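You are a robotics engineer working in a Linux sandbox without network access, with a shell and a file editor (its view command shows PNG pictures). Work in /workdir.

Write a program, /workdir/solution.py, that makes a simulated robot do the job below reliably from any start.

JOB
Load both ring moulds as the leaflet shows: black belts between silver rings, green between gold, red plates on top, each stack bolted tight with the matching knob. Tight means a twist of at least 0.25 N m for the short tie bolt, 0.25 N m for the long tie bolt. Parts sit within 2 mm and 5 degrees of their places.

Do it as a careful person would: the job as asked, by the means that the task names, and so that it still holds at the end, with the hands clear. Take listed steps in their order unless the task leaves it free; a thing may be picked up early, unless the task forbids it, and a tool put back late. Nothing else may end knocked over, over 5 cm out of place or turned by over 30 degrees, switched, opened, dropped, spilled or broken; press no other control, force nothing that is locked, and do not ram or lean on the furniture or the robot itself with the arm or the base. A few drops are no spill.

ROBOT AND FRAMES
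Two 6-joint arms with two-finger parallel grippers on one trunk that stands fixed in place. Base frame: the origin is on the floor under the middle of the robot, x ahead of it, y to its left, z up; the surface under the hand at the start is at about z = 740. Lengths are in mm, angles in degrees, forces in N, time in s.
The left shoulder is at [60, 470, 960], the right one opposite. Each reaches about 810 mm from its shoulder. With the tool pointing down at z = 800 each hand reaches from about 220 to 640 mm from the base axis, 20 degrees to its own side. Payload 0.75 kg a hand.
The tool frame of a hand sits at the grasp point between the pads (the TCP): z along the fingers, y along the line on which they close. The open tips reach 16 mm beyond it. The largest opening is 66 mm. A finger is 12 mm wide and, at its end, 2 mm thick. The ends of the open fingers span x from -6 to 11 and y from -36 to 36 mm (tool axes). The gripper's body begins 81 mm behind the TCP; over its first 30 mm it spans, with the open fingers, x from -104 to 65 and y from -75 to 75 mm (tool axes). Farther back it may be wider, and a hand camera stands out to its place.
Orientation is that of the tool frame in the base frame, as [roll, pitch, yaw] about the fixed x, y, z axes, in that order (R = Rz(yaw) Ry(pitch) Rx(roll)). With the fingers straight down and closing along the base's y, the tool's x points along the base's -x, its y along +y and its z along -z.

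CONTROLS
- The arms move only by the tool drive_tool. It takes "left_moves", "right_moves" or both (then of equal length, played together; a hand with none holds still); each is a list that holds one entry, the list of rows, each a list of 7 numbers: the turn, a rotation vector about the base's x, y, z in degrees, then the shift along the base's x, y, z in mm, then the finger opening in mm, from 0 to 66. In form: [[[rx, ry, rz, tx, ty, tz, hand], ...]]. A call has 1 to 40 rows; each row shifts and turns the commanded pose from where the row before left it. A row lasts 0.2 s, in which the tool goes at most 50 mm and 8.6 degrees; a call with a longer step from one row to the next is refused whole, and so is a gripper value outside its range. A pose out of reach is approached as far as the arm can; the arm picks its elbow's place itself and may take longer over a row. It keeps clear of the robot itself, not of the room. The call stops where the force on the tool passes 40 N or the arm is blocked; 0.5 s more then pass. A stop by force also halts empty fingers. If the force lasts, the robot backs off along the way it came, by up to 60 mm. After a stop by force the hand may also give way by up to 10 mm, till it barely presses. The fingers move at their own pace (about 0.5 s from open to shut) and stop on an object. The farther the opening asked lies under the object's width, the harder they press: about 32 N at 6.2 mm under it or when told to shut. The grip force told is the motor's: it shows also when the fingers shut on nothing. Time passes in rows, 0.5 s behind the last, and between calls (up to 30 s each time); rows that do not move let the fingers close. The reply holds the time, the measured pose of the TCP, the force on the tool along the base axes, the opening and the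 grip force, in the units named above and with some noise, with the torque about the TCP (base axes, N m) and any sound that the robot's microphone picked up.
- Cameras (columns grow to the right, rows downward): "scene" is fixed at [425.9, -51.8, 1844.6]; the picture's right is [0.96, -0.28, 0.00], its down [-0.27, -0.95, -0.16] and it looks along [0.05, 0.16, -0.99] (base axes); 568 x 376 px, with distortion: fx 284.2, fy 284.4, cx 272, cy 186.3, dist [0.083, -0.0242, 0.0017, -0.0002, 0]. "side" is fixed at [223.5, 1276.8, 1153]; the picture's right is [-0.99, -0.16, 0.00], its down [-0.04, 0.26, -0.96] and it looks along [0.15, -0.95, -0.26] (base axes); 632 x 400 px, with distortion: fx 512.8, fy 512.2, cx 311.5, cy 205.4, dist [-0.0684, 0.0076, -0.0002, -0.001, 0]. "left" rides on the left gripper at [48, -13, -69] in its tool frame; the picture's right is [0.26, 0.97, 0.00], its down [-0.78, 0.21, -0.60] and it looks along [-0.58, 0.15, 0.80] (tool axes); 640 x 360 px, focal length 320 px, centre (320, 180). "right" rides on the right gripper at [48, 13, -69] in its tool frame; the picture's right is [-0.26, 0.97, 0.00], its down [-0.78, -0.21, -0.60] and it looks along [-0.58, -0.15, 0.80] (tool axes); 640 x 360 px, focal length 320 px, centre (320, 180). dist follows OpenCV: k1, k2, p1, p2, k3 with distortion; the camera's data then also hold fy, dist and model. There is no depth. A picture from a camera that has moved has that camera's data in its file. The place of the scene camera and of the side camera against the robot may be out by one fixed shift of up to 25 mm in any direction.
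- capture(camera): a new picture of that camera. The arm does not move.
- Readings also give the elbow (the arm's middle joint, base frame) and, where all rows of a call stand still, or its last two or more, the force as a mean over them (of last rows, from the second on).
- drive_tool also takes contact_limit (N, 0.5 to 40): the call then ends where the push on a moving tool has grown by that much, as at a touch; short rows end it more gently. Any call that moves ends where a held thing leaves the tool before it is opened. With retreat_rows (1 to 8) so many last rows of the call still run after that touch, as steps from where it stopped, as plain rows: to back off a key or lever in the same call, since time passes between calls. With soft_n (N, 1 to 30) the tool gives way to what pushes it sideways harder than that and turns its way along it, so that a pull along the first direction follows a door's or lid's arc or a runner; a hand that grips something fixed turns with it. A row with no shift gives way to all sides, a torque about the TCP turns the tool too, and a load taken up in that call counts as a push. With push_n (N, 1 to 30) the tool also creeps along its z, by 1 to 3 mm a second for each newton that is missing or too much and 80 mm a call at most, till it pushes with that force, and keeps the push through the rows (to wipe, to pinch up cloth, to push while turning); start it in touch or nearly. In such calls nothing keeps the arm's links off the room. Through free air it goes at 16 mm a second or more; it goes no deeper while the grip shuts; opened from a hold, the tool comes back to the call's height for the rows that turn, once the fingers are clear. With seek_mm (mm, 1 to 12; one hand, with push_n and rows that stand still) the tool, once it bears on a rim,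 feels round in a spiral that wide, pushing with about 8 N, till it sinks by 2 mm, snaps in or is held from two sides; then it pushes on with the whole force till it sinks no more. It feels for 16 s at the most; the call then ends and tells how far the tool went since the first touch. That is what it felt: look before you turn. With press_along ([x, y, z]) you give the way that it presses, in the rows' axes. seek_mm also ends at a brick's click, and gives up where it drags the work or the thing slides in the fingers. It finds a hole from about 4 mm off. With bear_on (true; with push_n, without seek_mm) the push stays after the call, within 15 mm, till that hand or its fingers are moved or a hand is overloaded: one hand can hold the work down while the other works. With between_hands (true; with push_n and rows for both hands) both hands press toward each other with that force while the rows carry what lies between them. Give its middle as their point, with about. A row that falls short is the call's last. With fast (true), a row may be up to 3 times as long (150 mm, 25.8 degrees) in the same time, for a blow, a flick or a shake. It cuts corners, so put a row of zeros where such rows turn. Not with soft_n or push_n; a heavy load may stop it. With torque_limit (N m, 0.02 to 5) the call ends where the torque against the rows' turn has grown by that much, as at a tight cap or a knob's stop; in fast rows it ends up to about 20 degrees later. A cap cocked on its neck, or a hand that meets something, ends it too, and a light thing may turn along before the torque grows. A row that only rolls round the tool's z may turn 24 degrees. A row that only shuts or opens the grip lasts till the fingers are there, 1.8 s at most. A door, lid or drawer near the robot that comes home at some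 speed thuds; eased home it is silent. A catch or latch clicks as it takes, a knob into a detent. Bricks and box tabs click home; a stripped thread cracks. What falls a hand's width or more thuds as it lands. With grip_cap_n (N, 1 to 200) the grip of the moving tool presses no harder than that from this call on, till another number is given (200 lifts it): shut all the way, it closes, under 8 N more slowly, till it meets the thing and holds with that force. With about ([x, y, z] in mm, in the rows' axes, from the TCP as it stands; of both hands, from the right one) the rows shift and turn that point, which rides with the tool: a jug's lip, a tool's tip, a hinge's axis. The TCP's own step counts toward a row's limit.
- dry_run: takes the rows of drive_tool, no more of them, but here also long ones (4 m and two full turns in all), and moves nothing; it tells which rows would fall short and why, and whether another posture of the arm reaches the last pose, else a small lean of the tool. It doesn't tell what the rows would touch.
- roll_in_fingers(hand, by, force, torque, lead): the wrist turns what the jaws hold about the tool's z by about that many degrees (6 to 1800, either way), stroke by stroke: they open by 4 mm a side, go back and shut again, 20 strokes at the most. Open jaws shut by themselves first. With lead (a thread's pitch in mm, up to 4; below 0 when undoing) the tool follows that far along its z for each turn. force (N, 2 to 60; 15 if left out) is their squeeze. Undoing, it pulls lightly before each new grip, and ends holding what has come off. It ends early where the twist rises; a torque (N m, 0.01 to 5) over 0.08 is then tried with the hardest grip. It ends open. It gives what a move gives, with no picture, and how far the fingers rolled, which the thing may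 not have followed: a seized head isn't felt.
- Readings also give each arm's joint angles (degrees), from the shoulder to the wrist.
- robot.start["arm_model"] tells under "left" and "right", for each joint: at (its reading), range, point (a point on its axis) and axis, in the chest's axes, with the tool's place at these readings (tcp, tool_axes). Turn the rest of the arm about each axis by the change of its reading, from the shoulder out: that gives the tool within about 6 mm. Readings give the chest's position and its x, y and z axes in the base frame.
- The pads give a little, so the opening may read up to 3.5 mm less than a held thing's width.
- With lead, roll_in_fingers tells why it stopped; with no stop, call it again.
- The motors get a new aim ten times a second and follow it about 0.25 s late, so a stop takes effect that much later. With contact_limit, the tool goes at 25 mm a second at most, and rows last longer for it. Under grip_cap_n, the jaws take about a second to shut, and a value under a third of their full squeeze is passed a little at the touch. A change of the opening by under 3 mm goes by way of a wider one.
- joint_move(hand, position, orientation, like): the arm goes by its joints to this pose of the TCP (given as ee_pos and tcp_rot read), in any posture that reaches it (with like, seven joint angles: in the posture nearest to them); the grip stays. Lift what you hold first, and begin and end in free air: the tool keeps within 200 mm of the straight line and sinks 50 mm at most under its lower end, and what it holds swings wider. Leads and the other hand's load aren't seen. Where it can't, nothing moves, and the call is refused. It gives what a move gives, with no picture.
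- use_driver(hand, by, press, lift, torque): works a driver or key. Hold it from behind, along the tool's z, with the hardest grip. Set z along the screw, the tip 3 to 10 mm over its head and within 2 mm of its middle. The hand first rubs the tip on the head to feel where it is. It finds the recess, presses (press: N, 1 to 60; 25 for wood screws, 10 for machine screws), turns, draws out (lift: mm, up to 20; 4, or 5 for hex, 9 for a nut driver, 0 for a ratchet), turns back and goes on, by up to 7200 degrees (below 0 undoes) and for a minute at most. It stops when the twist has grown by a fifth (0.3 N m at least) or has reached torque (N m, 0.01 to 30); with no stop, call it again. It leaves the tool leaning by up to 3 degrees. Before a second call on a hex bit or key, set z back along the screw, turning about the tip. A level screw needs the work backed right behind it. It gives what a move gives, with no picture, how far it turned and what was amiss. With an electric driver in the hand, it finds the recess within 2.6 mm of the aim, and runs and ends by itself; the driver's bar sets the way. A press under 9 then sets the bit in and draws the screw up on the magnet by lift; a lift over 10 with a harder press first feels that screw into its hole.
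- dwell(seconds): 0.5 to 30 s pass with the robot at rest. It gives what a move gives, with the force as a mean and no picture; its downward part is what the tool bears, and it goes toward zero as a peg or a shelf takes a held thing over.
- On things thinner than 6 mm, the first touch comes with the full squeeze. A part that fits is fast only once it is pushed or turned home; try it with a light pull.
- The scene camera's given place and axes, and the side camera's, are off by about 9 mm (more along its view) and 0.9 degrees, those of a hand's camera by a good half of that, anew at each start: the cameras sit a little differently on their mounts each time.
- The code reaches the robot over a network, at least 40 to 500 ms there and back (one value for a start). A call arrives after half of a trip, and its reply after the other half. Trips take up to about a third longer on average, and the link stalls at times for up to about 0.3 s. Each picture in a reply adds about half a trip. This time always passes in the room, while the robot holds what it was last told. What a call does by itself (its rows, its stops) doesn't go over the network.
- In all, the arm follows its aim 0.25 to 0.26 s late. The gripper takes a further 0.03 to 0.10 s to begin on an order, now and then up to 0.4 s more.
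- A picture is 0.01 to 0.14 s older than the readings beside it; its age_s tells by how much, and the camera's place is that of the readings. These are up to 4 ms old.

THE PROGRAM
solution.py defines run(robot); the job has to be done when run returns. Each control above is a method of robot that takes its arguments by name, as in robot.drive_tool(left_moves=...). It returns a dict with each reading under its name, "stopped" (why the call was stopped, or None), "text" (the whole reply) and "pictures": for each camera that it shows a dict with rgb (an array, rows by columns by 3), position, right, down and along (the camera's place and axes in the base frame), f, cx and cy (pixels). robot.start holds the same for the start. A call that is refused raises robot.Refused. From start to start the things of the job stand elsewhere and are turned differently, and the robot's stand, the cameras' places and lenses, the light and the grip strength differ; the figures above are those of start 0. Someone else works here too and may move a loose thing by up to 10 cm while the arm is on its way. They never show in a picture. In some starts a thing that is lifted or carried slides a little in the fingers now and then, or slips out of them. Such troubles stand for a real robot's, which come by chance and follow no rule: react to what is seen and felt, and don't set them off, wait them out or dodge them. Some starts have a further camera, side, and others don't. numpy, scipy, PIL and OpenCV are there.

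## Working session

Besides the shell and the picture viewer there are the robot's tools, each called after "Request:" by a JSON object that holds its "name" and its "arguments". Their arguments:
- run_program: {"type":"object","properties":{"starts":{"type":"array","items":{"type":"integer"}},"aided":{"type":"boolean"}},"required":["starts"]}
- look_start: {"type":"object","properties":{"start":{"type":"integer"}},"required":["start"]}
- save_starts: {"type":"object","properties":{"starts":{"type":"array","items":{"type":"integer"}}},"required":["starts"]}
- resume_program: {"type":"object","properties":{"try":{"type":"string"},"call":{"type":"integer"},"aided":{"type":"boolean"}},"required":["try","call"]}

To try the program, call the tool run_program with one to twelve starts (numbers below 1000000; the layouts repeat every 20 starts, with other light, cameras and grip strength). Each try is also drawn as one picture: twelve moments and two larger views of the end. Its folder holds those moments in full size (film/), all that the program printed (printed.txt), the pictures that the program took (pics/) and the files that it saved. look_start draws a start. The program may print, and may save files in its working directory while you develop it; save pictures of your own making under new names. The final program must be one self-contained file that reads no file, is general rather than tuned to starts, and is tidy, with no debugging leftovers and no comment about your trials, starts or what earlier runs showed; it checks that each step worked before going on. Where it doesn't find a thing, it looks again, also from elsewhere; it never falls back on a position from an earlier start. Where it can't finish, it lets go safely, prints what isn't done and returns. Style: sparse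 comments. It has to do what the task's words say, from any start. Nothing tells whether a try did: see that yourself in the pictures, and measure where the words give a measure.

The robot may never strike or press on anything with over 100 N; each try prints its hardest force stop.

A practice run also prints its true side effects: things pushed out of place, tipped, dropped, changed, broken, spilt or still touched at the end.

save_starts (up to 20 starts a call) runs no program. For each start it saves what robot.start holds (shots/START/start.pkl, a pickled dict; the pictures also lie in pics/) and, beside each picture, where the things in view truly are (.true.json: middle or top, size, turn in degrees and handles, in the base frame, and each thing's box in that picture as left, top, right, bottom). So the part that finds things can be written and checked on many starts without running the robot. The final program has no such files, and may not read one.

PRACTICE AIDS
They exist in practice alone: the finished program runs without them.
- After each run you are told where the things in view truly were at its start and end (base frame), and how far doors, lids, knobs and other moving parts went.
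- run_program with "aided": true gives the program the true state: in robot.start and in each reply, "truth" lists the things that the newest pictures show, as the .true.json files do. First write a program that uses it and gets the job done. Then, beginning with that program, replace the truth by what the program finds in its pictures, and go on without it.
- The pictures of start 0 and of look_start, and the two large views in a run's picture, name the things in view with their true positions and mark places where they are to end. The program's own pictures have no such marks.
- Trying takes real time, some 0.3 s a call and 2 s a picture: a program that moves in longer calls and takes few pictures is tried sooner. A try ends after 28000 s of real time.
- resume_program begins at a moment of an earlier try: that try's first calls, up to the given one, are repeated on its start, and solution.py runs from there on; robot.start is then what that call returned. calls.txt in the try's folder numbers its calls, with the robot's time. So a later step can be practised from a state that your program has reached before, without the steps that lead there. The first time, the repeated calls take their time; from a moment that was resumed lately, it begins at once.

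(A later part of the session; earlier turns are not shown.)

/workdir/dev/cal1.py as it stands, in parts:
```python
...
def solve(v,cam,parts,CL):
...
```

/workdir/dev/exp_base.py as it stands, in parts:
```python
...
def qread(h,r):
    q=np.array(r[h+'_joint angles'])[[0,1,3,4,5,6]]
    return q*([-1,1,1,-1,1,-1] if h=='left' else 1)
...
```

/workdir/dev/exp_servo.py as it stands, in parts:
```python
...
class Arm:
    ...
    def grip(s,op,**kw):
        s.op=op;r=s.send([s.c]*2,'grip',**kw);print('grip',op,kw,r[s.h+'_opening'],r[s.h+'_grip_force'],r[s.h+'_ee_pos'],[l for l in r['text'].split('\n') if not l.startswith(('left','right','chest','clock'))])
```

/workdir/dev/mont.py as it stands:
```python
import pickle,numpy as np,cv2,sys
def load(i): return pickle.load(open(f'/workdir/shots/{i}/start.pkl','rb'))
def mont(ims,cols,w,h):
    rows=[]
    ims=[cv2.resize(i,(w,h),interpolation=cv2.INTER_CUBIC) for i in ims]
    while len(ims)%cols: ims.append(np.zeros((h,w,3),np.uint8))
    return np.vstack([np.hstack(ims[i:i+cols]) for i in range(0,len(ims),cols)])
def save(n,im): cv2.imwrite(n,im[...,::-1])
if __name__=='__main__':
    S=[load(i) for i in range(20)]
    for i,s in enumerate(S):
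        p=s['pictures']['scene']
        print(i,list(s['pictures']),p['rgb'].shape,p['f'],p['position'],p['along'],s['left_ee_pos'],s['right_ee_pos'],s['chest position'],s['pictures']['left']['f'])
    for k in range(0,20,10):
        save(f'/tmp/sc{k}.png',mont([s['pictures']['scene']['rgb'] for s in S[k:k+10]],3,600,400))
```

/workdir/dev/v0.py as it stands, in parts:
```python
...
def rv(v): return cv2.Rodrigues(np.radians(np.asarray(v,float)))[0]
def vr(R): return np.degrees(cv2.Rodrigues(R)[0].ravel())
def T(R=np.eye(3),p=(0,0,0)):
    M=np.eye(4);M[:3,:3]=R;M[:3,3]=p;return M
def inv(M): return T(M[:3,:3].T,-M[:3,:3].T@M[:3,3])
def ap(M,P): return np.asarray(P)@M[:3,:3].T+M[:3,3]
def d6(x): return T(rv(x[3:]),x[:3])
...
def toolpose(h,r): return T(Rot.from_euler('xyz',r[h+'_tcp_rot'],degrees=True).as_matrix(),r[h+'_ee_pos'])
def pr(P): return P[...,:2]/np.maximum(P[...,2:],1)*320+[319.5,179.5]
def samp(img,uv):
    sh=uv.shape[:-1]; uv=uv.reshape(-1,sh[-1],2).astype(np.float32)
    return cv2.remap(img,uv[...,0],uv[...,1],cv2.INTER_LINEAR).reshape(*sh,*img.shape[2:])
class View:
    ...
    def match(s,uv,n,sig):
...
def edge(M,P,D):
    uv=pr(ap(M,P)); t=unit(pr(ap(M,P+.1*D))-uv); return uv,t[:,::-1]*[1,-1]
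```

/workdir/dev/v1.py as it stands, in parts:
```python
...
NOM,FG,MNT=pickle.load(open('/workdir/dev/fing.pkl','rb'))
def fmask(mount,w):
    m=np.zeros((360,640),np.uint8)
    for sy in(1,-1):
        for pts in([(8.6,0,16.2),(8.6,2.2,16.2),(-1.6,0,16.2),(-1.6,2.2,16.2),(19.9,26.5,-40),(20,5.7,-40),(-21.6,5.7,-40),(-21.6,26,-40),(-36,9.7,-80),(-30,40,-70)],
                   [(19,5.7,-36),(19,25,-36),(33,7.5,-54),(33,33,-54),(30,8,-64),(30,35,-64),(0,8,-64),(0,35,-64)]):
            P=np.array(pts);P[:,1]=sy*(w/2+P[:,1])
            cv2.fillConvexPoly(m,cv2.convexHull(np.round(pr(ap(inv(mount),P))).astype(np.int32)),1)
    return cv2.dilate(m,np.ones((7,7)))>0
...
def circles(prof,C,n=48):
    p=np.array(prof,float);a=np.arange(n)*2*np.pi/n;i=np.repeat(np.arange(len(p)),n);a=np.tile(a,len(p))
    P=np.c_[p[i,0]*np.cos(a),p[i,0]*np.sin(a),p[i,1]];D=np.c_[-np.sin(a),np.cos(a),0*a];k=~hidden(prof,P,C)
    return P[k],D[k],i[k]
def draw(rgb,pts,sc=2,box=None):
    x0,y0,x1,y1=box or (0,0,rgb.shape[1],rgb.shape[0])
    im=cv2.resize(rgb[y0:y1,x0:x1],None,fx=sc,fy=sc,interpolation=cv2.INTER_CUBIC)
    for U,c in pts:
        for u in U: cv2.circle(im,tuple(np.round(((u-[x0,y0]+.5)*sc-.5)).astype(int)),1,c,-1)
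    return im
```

View /tmp/a.png

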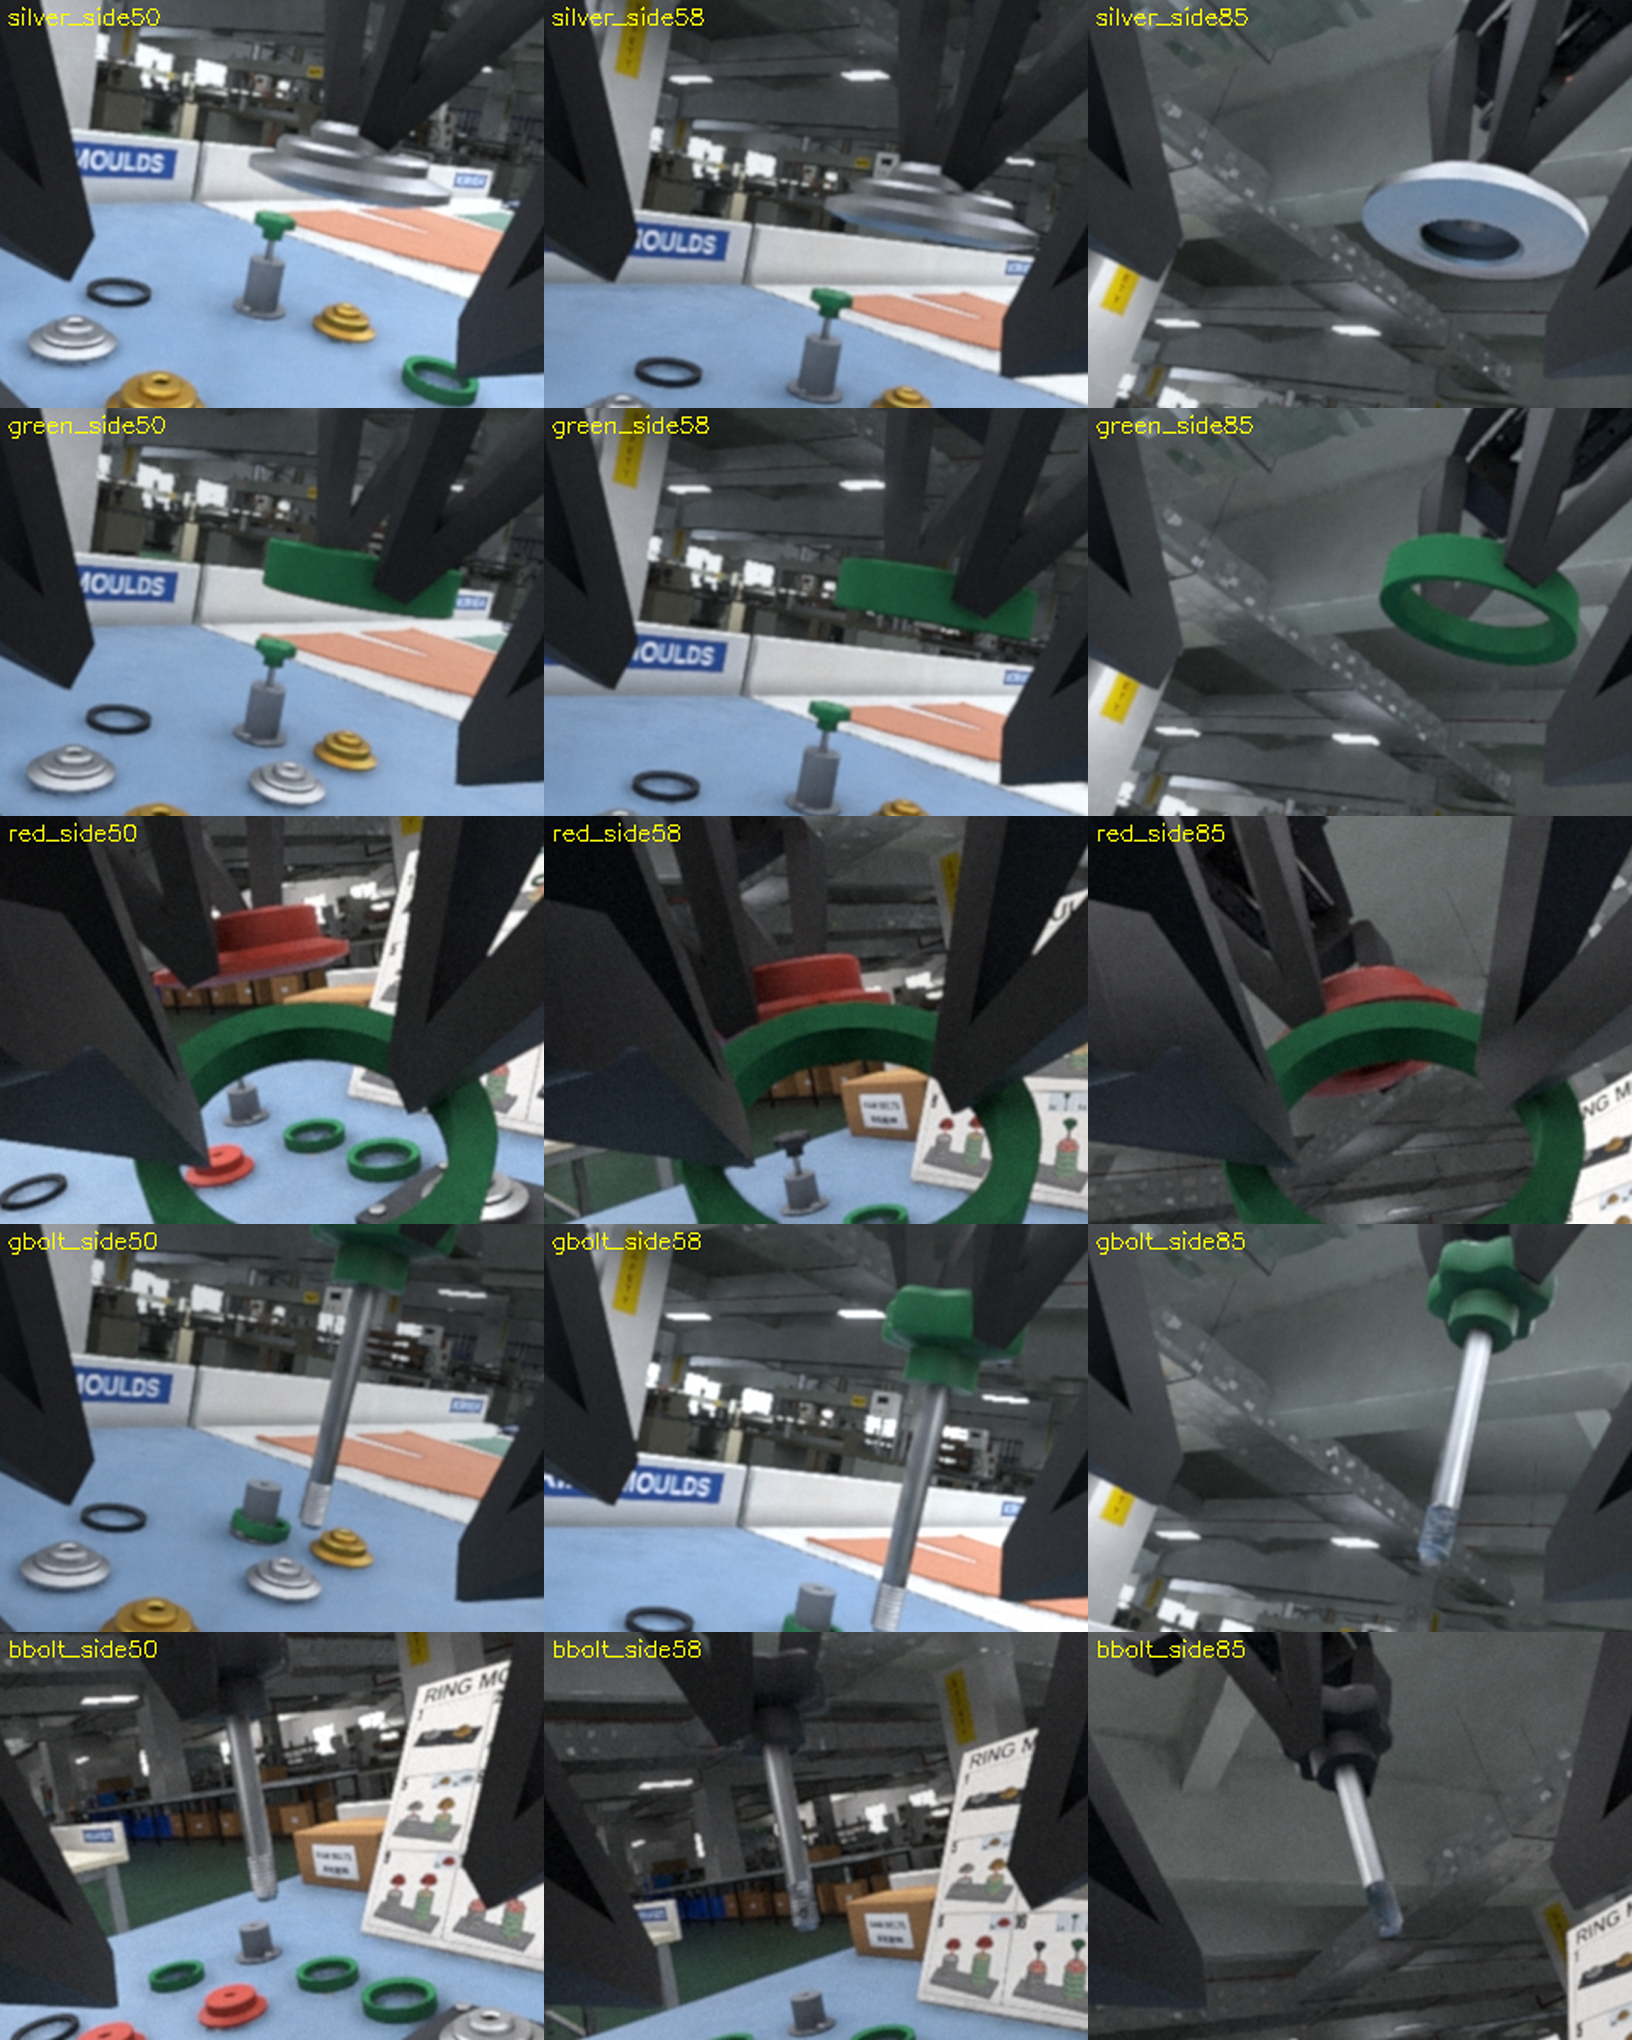

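```bash
cd /workdir
python3 - <<'EOF'
import sys;sys.path.insert(0,'dev')
from mont import *
ims=[]
for r,tags in(('007',['gold_above','gold_at','gold_up']),('009',['silver_above','silver_at','silver_up','red_above','red_up','black_above','green_above','green_grip','gbolt_above'])):
    for e in pickle.load(open(f'runs/{r}_start0/log.pkl','rb')):
        if e['kind']=='pic' and e['tag'] in tags:
            im=e['pic']['rgb'][::-1,::-1].copy();cv2.putText(im,e['tag'],(4,14),0,.45,(255,255,0),1);ims.append(im)
save('/tmp/a.png',mont(ims,3,640,360))
s=load(0)
for j in s['arm_model']['right']['joints'] if 'joints' in s['arm_model']['right'] else s['arm_model']['right']: print(j)
EOF
cat dev/cal2.py | head -40; cd dev; timeout 200 python3 cal2.py | tail -40
```

```text
at
range
point
axis
slides
tcp
tool_axes
from v1 import *
from an1 import fk
out=pickle.load(open('/workdir/dev/cal1.pkl','rb'))
for n in(0,4,9):
  for h in('left','right'):
    E=[e for e in out if e['n']==n and e['h']==h and e['tag']=='cal']
    D=[]
    for e in E:
        t=e['cam']@inv(e['mount']);A=rv([0,0,e['q'][0]]);D.append(np.r_[A.T@(t[:3,3]-e['tool'][:3,3]),A.T@vr(t[:3,:3]@e['tool'][:3,:3].T)])
        if n==0 and h=='right': print(e['q'].round(),D[-1],np.sqrt(np.diag(np.linalg.inv(e['H']))).max().round(2),e['d'][3].sum().round())
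    print(n,h,np.median(D,0),np.std(D,0))
0 left [-2.99  2.8  -1.87  0.35  3.12 -0.68] [4.38 5.49 3.53 3.86 3.02 1.33]
[ 39.  12. 107.   0.  52.   1.] [-0.96 -2.07 -1.51 -1.89  1.12  1.97] 0.57 224.0
[ 41.  13. 122.  15.  34.  -6.] [-1.94 -1.04  0.07 -0.87  1.53  1.98] 0.49 192.0
[ 46.  35.  86.  -7.  29. -20.] [-2.29  3.62  3.2  -2.24  1.91  0.93] 3.91 24.0
[ 44.  17. 113.  -3.  24.  -0.] [-1.64 -0.31 -1.41 -2.08  1.52  2.24] 0.8 75.0
[39. 32. 77. 13. 67. -6.] [ 3.5  -4.23  1.72 -0.84  2.81  2.11] 1.28 66.0
[53. 48. 52. 14. 72. 11.] [-1.12  0.92  0.34 -3.82  1.3   1.73] 1.51 96.0
[ 39.  15. 121.   3.  32.  -7.] [-1.28 -0.81  0.25 -1.85  0.77  2.09] 0.39 98.0
[29. 42. 67. 12. 62. 21.] [-0.05 -0.65 -1.03 -1.63  1.17  1.56] 0.77 141.0
[ 45.  38.  67.  13.  66. -20.] [-1.52 -1.01 -1.38 -2.45  0.76  1.93] 1.04 50.0
[34. 25. 94. 13. 30. 13.] [ 7.44 -1.78  6.32 -0.56  4.14  1.82] 2.86 41.0
[ 54.  31.  84.  -1.  41. -23.] [ 0.42  1.27  0.92 -3.24  1.77  1.57] 1.68 69.0
[35. 48. 52.  2. 74.  1.] [ 4.01 -1.55  3.65 -2.28  3.59  2.21] 2.8 69.0
[ 36.  11. 115.  15.  55.  16.] [-1.34 -3.04 -0.89 -0.99  1.31  2.35] 0.49 282.0
[ 44.  37.  81.   5.  40. -20.] [-0.85 -1.07 -1.06 -0.82  1.52  1.56] 1.35 56.0
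[ 28.  23. 107.  -7.  33.  12.] [ 0.42 -1.28 -0.1  -1.62  1.21  2.13] 0.4 96.0
[53. 59. 28. 12. 90. -6.] [-1.02 -0.95  1.74 -3.02  1.4   1.34] 0.88 152.0
0 right [-0.99 -1.02  0.16 -1.87  1.46  1.95] [2.56 1.72 2.13 0.92 0.93 0.37]
4 left [ 0.25  0.79  0.74 -0.94 -1.14  3.24] [2.4  3.18 2.66 2.18 1.68 2.03]
4 right [ 0.64  1.34  2.15  0.84 -1.56 -0.74] [1.63 2.31 1.53 0.8  0.67 0.45]
9 left [-0.1  -2.48  4.52 -1.54 -2.71  0.1 ] [2.68 3.3  2.67 1.14 0.45 0.84]
9 right [ 1.18  2.55  0.57 -2.31  0.18  1.76] [1.31 1.99 1.48 1.19 1.05 0.64]
```

View /tmp/a.png

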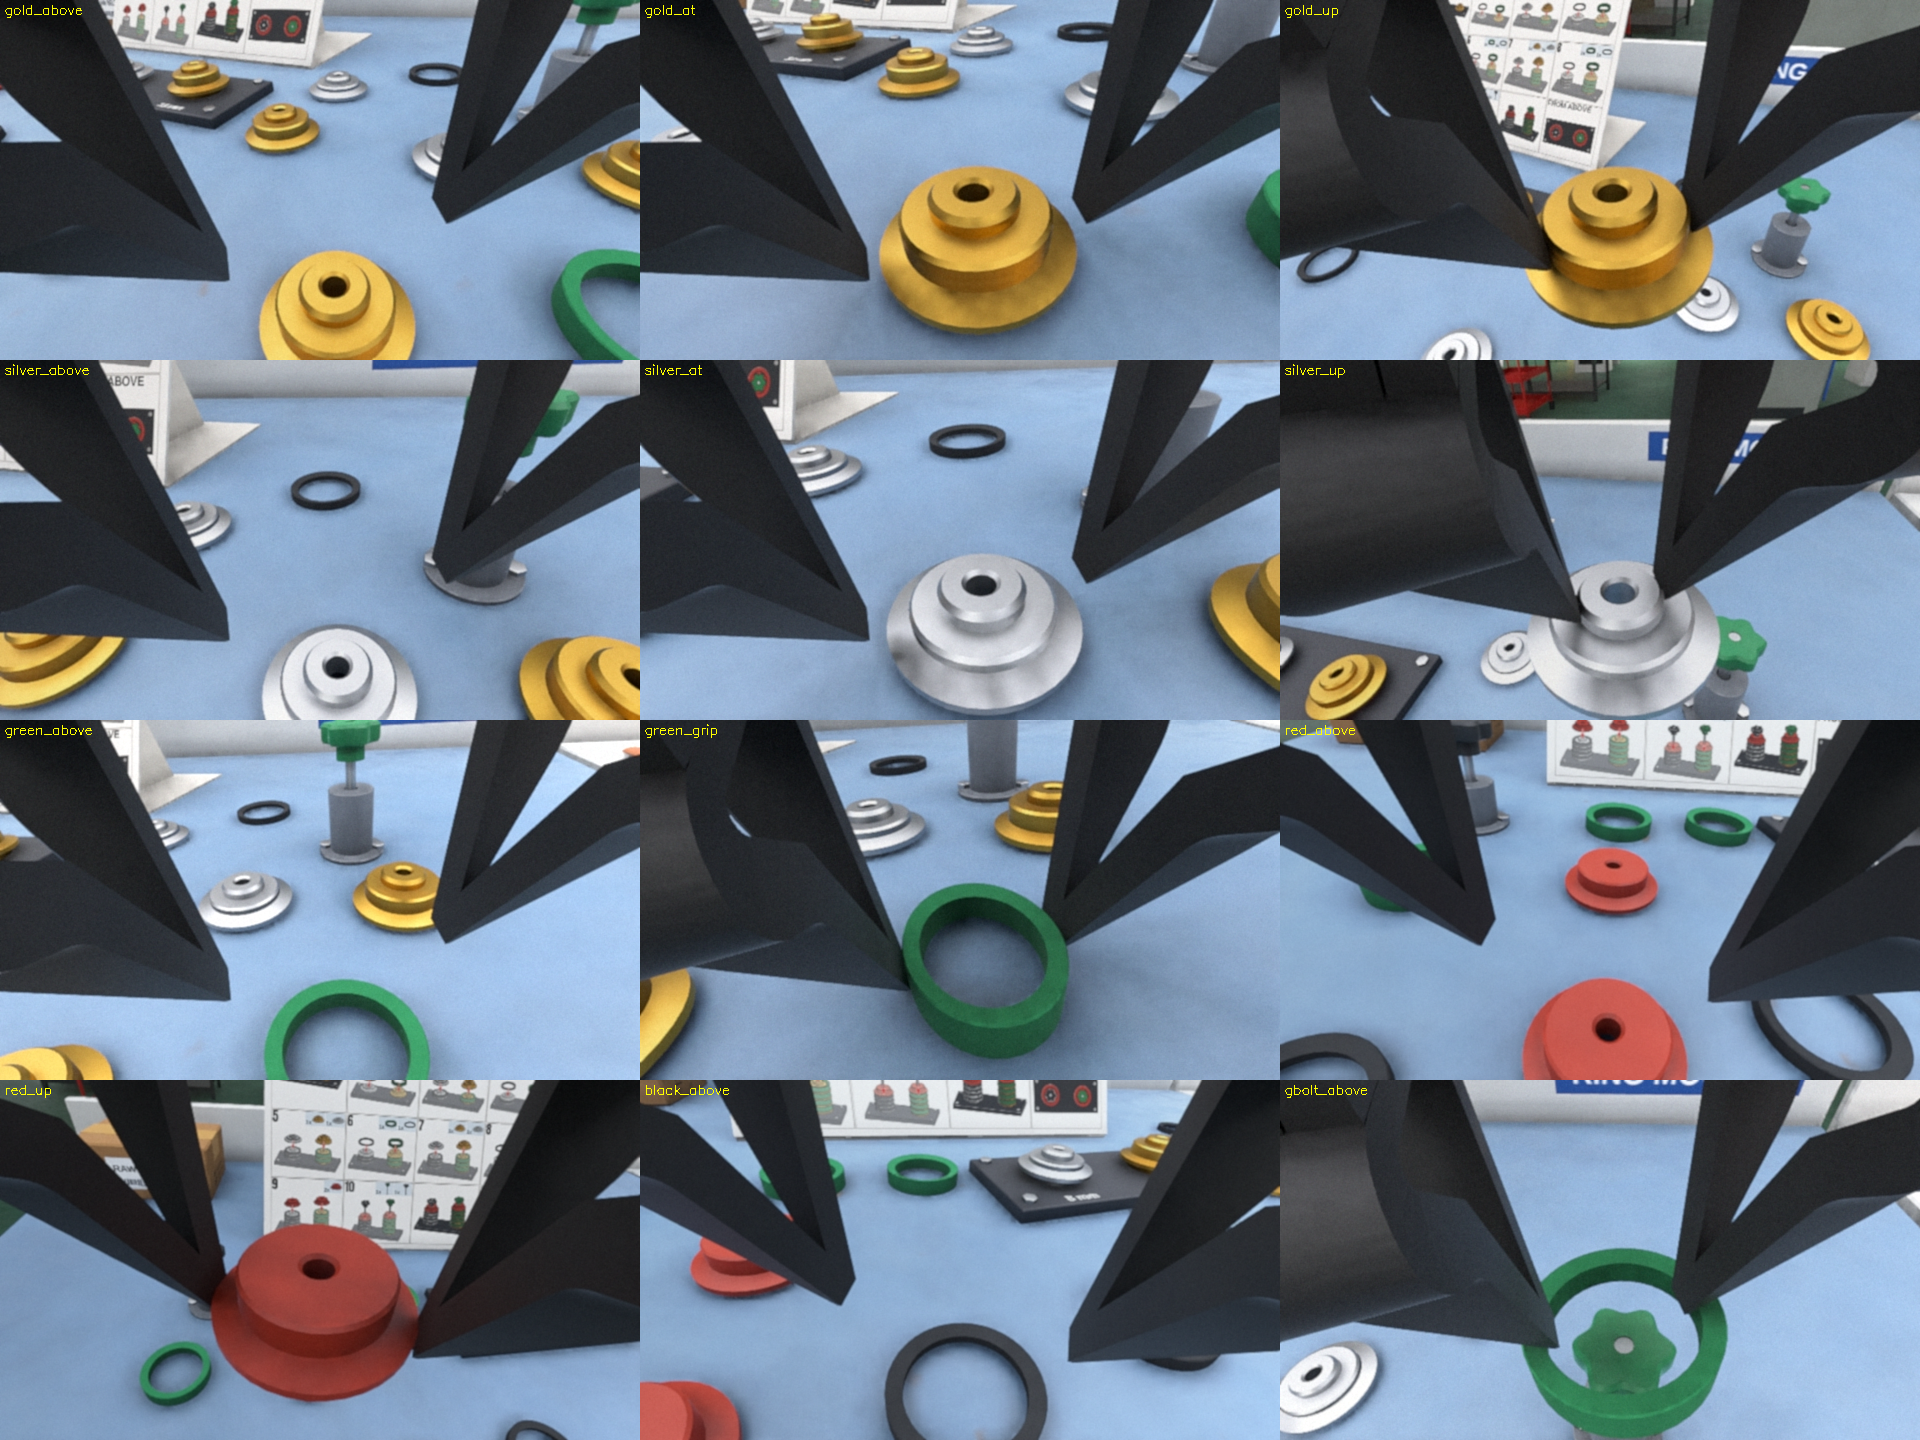

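```bash
cd /workdir; cat > dev/pics.py <<'EOF'
from v1 import *
PIC={}
for r in('007','009'):
    for e in pickle.load(open(f'/workdir/runs/{r}_start0/log.pkl','rb')):
        if e['kind']=='pic': PIC[r[2]+e['tag']]=e
EOF
cd dev; python3 - <<'EOF'
from pics import *
print(load(0)['arm_model']['right']['range'],load(0)['arm_model']['left']['range'])
ims=[]
for t,(x,y) in {'7gold_at':(210,150),'9silver_at':(215,170),'9red_up':(185,135),'7gold_side54':(270,90),'7gold_side74':(270,90),'7gold_side99':(270,90)}.items():
    im=PIC[t]['pic']['rgb'][::-1,::-1][y:y+190,x:x+260];ims.append(cv2.resize(im,None,fx=2.5,fy=2.5,interpolation=cv2.INTER_CUBIC))
save('/tmp/a.png',mont(ims,3,650,475))
EOF
```

```text
[[-175.0, 175.0], [-104.0, 70.0], [0.0, 0.0], [2.0, 178.0], [-175.0, 175.0], [-105.0, 126.0], [-175.0, 175.0]] [[-175.0, 175.0], [-104.0, 70.0], [0.0, 0.0], [2.0, 178.0], [-175.0, 175.0], [-105.0, 126.0], [-175.0, 175.0]]
```

View /tmp/a.png

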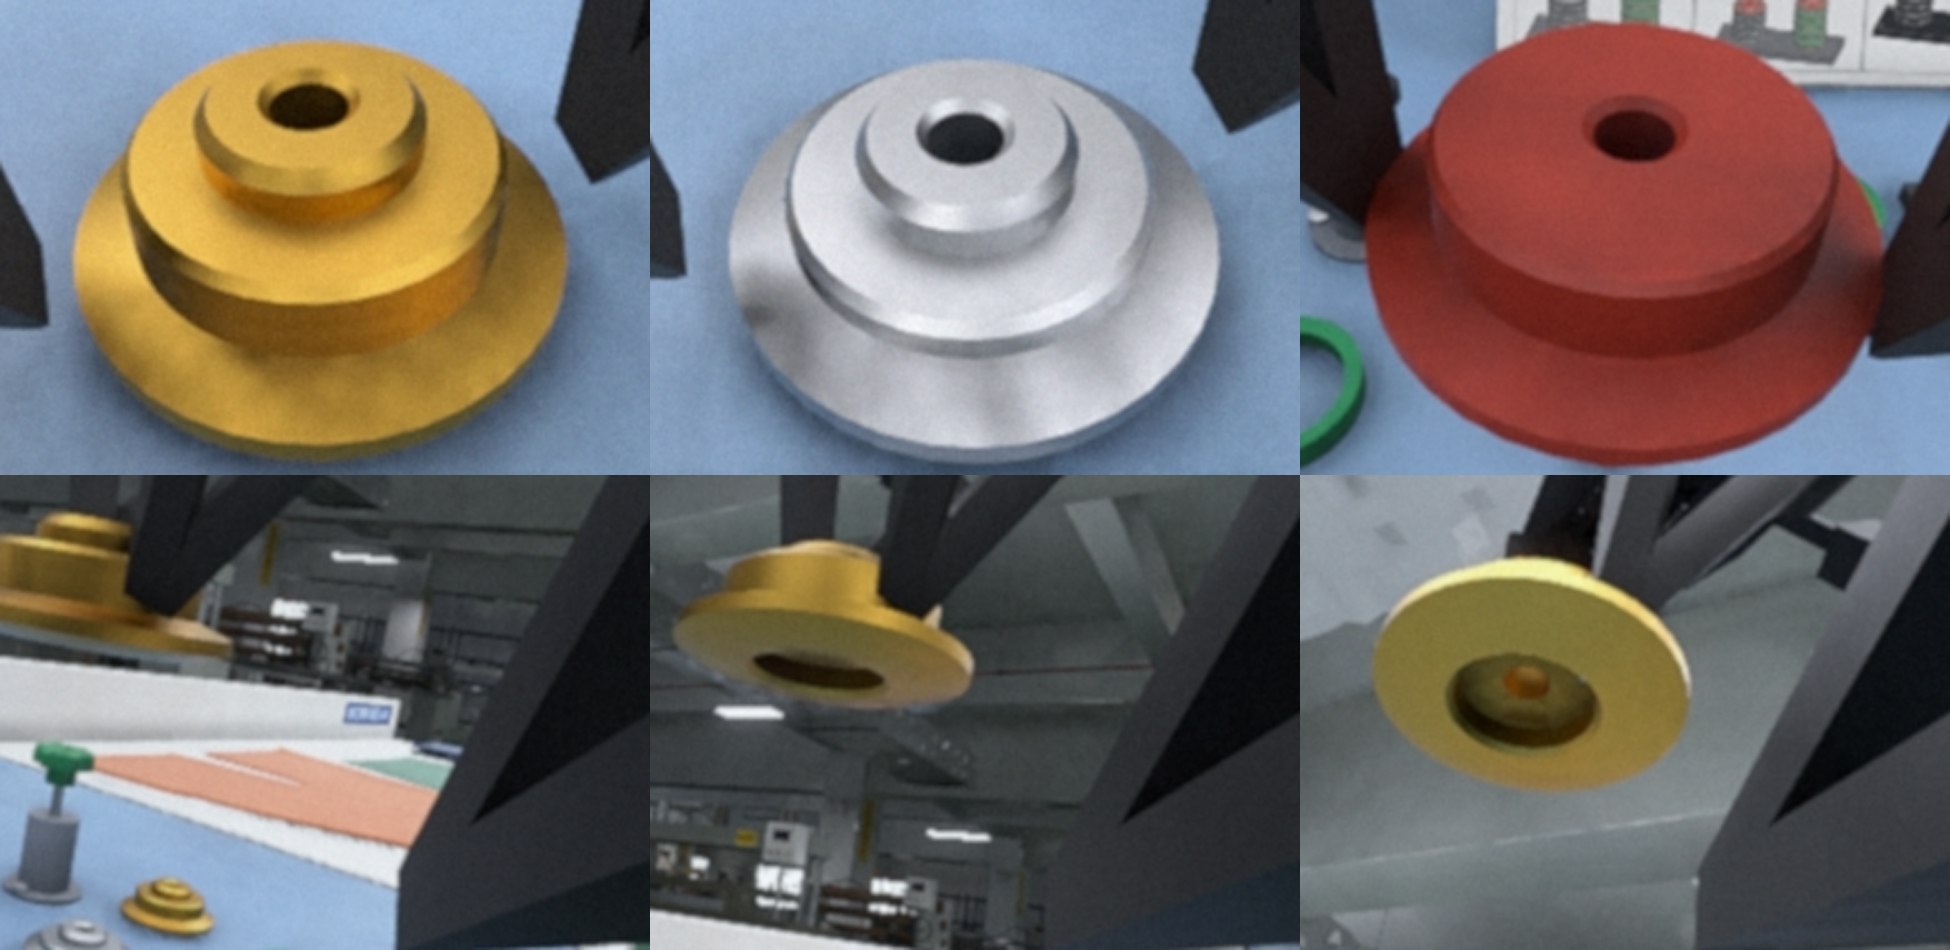

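```bash
mkdir -p /workdir/src; cd /workdir/dev; python3 -c "
from v1 import *
np.set_printoptions(precision=4)
print(NOM['right'],NOM['left'],vr(NOM['right'][:3,:3]),vr(NOM['left'][:3,:3]),FG)
"
cat > prof.py <<'EOF'
from pics import *
from moulds import truth
def orient(v,blur):
    n=(v.gx**2+v.gy**2).sum(2);n=(np.sqrt(n)+12)*np.sqrt(n)+1e-3
    return cv2.GaussianBlur(np.dstack([(v.gx**2-v.gy**2).sum(2)/n,2*(v.gx*v.gy).sum(2)/n])*v.free[...,None],(0,0),blur)
def search(v,prof,M,span=(12,12,8),step=1.):
    P,D,_=circles(prof,inv(M)[:3,3],32);uv,n=edge(M,P,D);O=orient(v,1.5)
    G=np.stack(np.meshgrid(*[np.arange(-s,s+.1,step) for s in span]),-1).reshape(-1,3)
    s=samp(O,pr(ap(M,P)[None]+(G@M[:3,:3].T)[:,None]))
    sc=(s*np.c_[n[:,0]**2-n[:,1]**2,2*n[:,0]*n[:,1]]).sum(2).mean(1)
    return M@T(p=G[sc.argmax()]),sc.max()
def ring(g,h): return [(22,0),(29.5,g[0]),(29.5,g[1]),(g[2],g[3]),(g[2],g[4]+h),(g[5],g[6]+h),(g[7],g[6]+h),(g[7],g[8]+h),(g[9],19+h),(g[10],19+h),(g[11],g[12]+h),(g[11],6.5),(g[13],6.5),(g[13],1),(g[14],0)]
def P_(k,g):
    if k=='silver': return ring(g,0)
    if k=='gold': return ring(np.r_[g[23:25],g[2],g[25],g[4:]],g[26])
    if k=='red': return [(22,0),(29.5,g[0]),(29.5,g[15]),(g[16],g[17]),(g[16],g[18]),(g[19],18),(g[20],18),(g[21],g[22]),(g[21],6.5),(g[13],6.5),(g[13],1),(g[14],0)]
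    h=g[28] if k=='black' else g[29]
    return [(g[27],0),(28.5,0),(28.5,h),(g[27],h)]
g=np.array([1.5,4,22,7,11.5,20.5,13,13,17,11,6,4.5,17.5,13.5,14.5, 4,22,6,17,21,6.5,5,16.5, 1.5,4,7,5, 23,8,13.]);g0=g.copy()
obs=[]
for t,k,xy in(('7gold_at','gold',(376,-223)),('7gold_above','gold',(376,-223)),('9silver_at','silver',(509,-252)),('9silver_above','silver',(509,-252)),('7silver_at','silver',(509,-252)),('9green_above','silver',(509,-252)),('9green_above','gold',(520,-349)),('9red_above','red',(386,336)),('9red_at','red',(386,336)),('9red_at','red',(493,315)),('9black_above','black',(389,242)),('9green_above','green',(417,-326)),('9green_at','green',(417,-326)),('7gold_at','gold',(503,-121))):
    e=PIC[t];h=e['h'];v=View(e['pic']['rgb']);m=NOM[h]@d6(MNT[0,h]);v.free[fmask(m,e['r'][h+'_opening'])]=0
    tp=toolpose(h,e['r']);A=rv([0,0,e['r'][h+'_joint angles'][0]*(1 if h=='right' else -1)]);tp[:3,:3]=rv(A@([-1.8,1.3,2] if h=='right' else [.3,3,-.7]))@tp[:3,:3]
    M=inv(tp@m)@T(p=[*xy,740]);M,sc=search(v,P_(k,g),M);print(t,k,sc,(tp@m@M)[:3,3]-[*xy,740]);obs.append([v,k,M])
def pts(k,g,i,a): p=np.array(P_(k,g));return np.c_[p[i,0]*np.cos(a),p[i,0]*np.sin(a),p[i,1]]
for it,sig in enumerate((2,2,1.5,1.5,2,2,1.5,1.5,1,1,1,1,1)):
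    n0=len(g);N=n0+5*len(obs);H=np.zeros((N,N));b=np.zeros(N)
    for j,(v,k,M) in enumerate(obs):
        P,D,i=circles(P_(k,g),inv(M)[:3,3],96);a=np.arctan2(P[:,1],P[:,0]);uv,n=edge(M,P,D);off,s=v.match(uv,n,sig)
        F=lambda x:pr(ap(M@d6(np.r_[x[n0:],0]),pts(k,g+x[:n0],i,a)))
        J=np.array([((F(e*1e-3)-uv)*n).sum(1)/1e-3 for e in np.eye(n0+5)]).T
        W=np.minimum(s/15,1)/(1+(off/(.6*sig))**2)**2*(1 if M[2,3]<160 else .2);ix=np.r_[np.arange(n0),n0+5*j+np.arange(5)]
        H[np.ix_(ix,ix)]+=J.T*W@J;b[ix]+=J.T*W@off
    H+=np.eye(N)*.3;w=1e5 if it<4 else .3;H[range(n0),range(n0)]+=w;b[:n0]+=w*(g0-g)
    dx=np.linalg.solve(H,b);g=g+dx[:n0]
    for j,o in enumerate(obs): o[2]=o[2]@d6(np.r_[dx[n0+5*j:n0+5*j+5],0])
for k in('silver','gold','red','black','green'): print(k,np.round(P_(k,g),1).tolist())
ims=[]
for v,k,M in [obs[i] for i in(0,2,8,10,12,4)]:
    P,D,i=circles(P_(k,g),inv(M)[:3,3],32);uv=pr(ap(M,P));c=np.clip(uv.mean(0).astype(int)-[130,95],0,[380,170]);ims.append(draw(v.rgb,[(uv,(255,0,255))],2,(*c,*(c+[260,190])))[::-1,::-1])
save('/tmp/a.png',mont(ims,3,520,380))
EOF
python3 prof.py
```

```text
[[ -0.2558  -0.7757  -0.5769  47.5719]
 [  0.9667  -0.2054  -0.1525  12.6821]
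 [ -0.0002  -0.5967   0.8024 -69.5763]
 [  0.       0.       0.       1.    ]] [[  0.2558  -0.7757  -0.5769  47.9044]
 [  0.9667   0.2051   0.1528 -12.8705]
 [ -0.0002  -0.5968   0.8024 -68.9275]
 [  0.       0.       0.       1.    ]] [-25.695  -33.3621 100.7898] [-31.1675 -23.9802  72.4497] [  9.321    3.8487  14.6002  15.1601  16.2125  16.1849   0.0498  -3.409    0.5736 -15.7862   4.0308]
7gold_at gold 0.40687069910267537 [2. 2. 0.]
7gold_above gold 0.42884146885551094 [1. 2. 0.]
9silver_at silver 0.3741877463934771 [-0. -0.  2.]
9silver_above silver 0.39109970258063137 [-0. -0.  1.]
7silver_at silver 0.36589397943316243 [-0. -0.  1.]
9green_above silver 0.39438088268168275 [ 9.  2. -3.]
9green_above gold 0.3947669409979007 [ 5. -1. -1.]
9red_above red 0.2894355731806456 [-1. -6.  4.]
9red_at red 0.3729393478785635 [2. 0. 3.]
9red_at red 0.4314845290052078 [ 3. -9.  3.]
9black_above black 0.3275177024291329 [-1. -9.  1.]
9green_above green 0.27008547094689367 [ 2. -0. -2.]
9green_at green 0.31197897778244565 [ 2. -0. -2.]
7gold_at gold 0.43017876227669516 [11.  7. -2.]
silver [[22.0, 0.0], [29.5, 2.6], [29.5, 5.6], [21.9, 8.1], [21.9, 11.3], [20.8, 12.8], [13.0, 12.8], [13.0, 16.7], [11.5, 19.0], [5.6, 19.0], [4.5, 17.4], [4.5, 6.5], [13.5, 6.5], [13.5, 1.0], [14.5, 0.0]]
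gold [[22.0, 0.0], [29.5, 1.9], [29.5, 4.6], [21.9, 7.2], [21.9, 15.4], [20.8, 16.9], [13.0, 16.9], [13.0, 20.8], [11.5, 23.1], [5.6, 23.1], [4.5, 21.5], [4.5, 6.5], [13.5, 6.5], [13.5, 1.0], [14.5, 0.0]]
red [[22.0, 0.0], [29.5, 2.6], [29.5, 5.3], [22.0, 8.0], [22.0, 16.7], [21.0, 18.0], [5.7, 18.0], [4.4, 16.7], [4.4, 6.5], [13.5, 6.5], [13.5, 1.0], [14.5, 0.0]]
black [[22.8, 0.0], [28.5, 0.0], [28.5, 7.1], [22.8, 7.1]]
green [[22.8, 0.0], [28.5, 0.0], [28.5, 12.1], [22.8, 12.1]]
```

View /tmp/a.png

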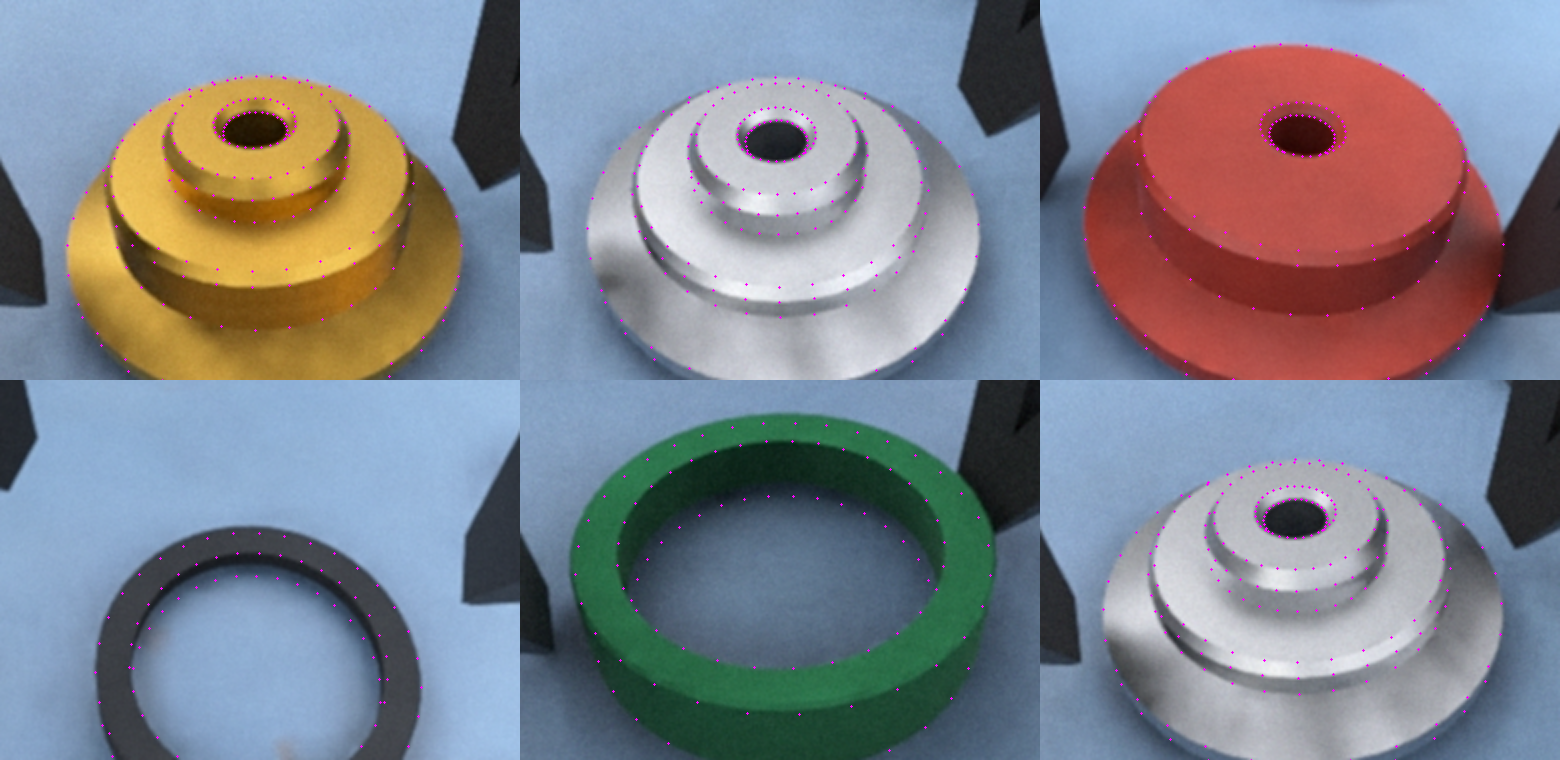

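```bash
cd /workdir/dev; sed -i 's/return \[(g\[27\],0),(28.5,0),(28.5,h),(g\[27\],h)\]/return [(g[27],g[30]),(28.5,0),(28.5,h),(g[27],h-g[31])]/; s/^g=np.array.*/g=np.array([2.7,5.5,22,8.2,11.3,20.8,12.8,13,16.7,11.5,5.6,4.5,17.5,13.5,14.5, 5.4,22,8,16.7,21,5.7,4.5,16.7, 2.7,5.5,8.2,5, 22.8,8,13.,2,2]);g0=g.copy()/' prof.py; sed -i 's/for i in(0,2,8,10,12,4)/for i in(10,11,12)/' prof.py; python3 prof.py | tail -10
```

```text
9red_at red 0.4668071107201257 [-1. -8.  4.]
9black_above black 0.3868703148060132 [-1. -9.  2.]
9green_above green 0.32429338049267487 [ 2. -0. -1.]
9green_at green 0.34589199245850116 [ 2. -0. -1.]
7gold_at gold 0.4386794499967252 [ 7.  4. -1.]
silver [[22.0, 0.0], [29.5, 2.6], [29.5, 5.6], [21.9, 8.1], [21.9, 11.3], [20.8, 12.8], [13.0, 12.8], [13.0, 16.7], [11.5, 19.0], [5.6, 19.0], [4.5, 17.4], [4.5, 6.5], [13.5, 6.5], [13.5, 1.0], [14.5, 0.0]]
gold [[22.0, 0.0], [29.5, 2.9], [29.5, 5.6], [21.9, 8.3], [21.9, 16.4], [20.8, 17.9], [13.0, 17.9], [13.0, 21.8], [11.5, 24.1], [5.6, 24.1], [4.5, 22.5], [4.5, 6.5], [13.5, 6.5], [13.5, 1.0], [14.5, 0.0]]
red [[22.0, 0.0], [29.5, 2.6], [29.5, 5.3], [22.0, 8.0], [22.0, 16.8], [21.0, 18.0], [5.7, 18.0], [4.4, 16.7], [4.4, 6.5], [13.5, 6.5], [13.5, 1.0], [14.5, 0.0]]
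black [[22.5, 1.7], [28.5, 0.0], [28.5, 6.9], [22.5, 5.4]]
green [[22.5, 1.7], [28.5, 0.0], [28.5, 12.1], [22.5, 10.5]]
```

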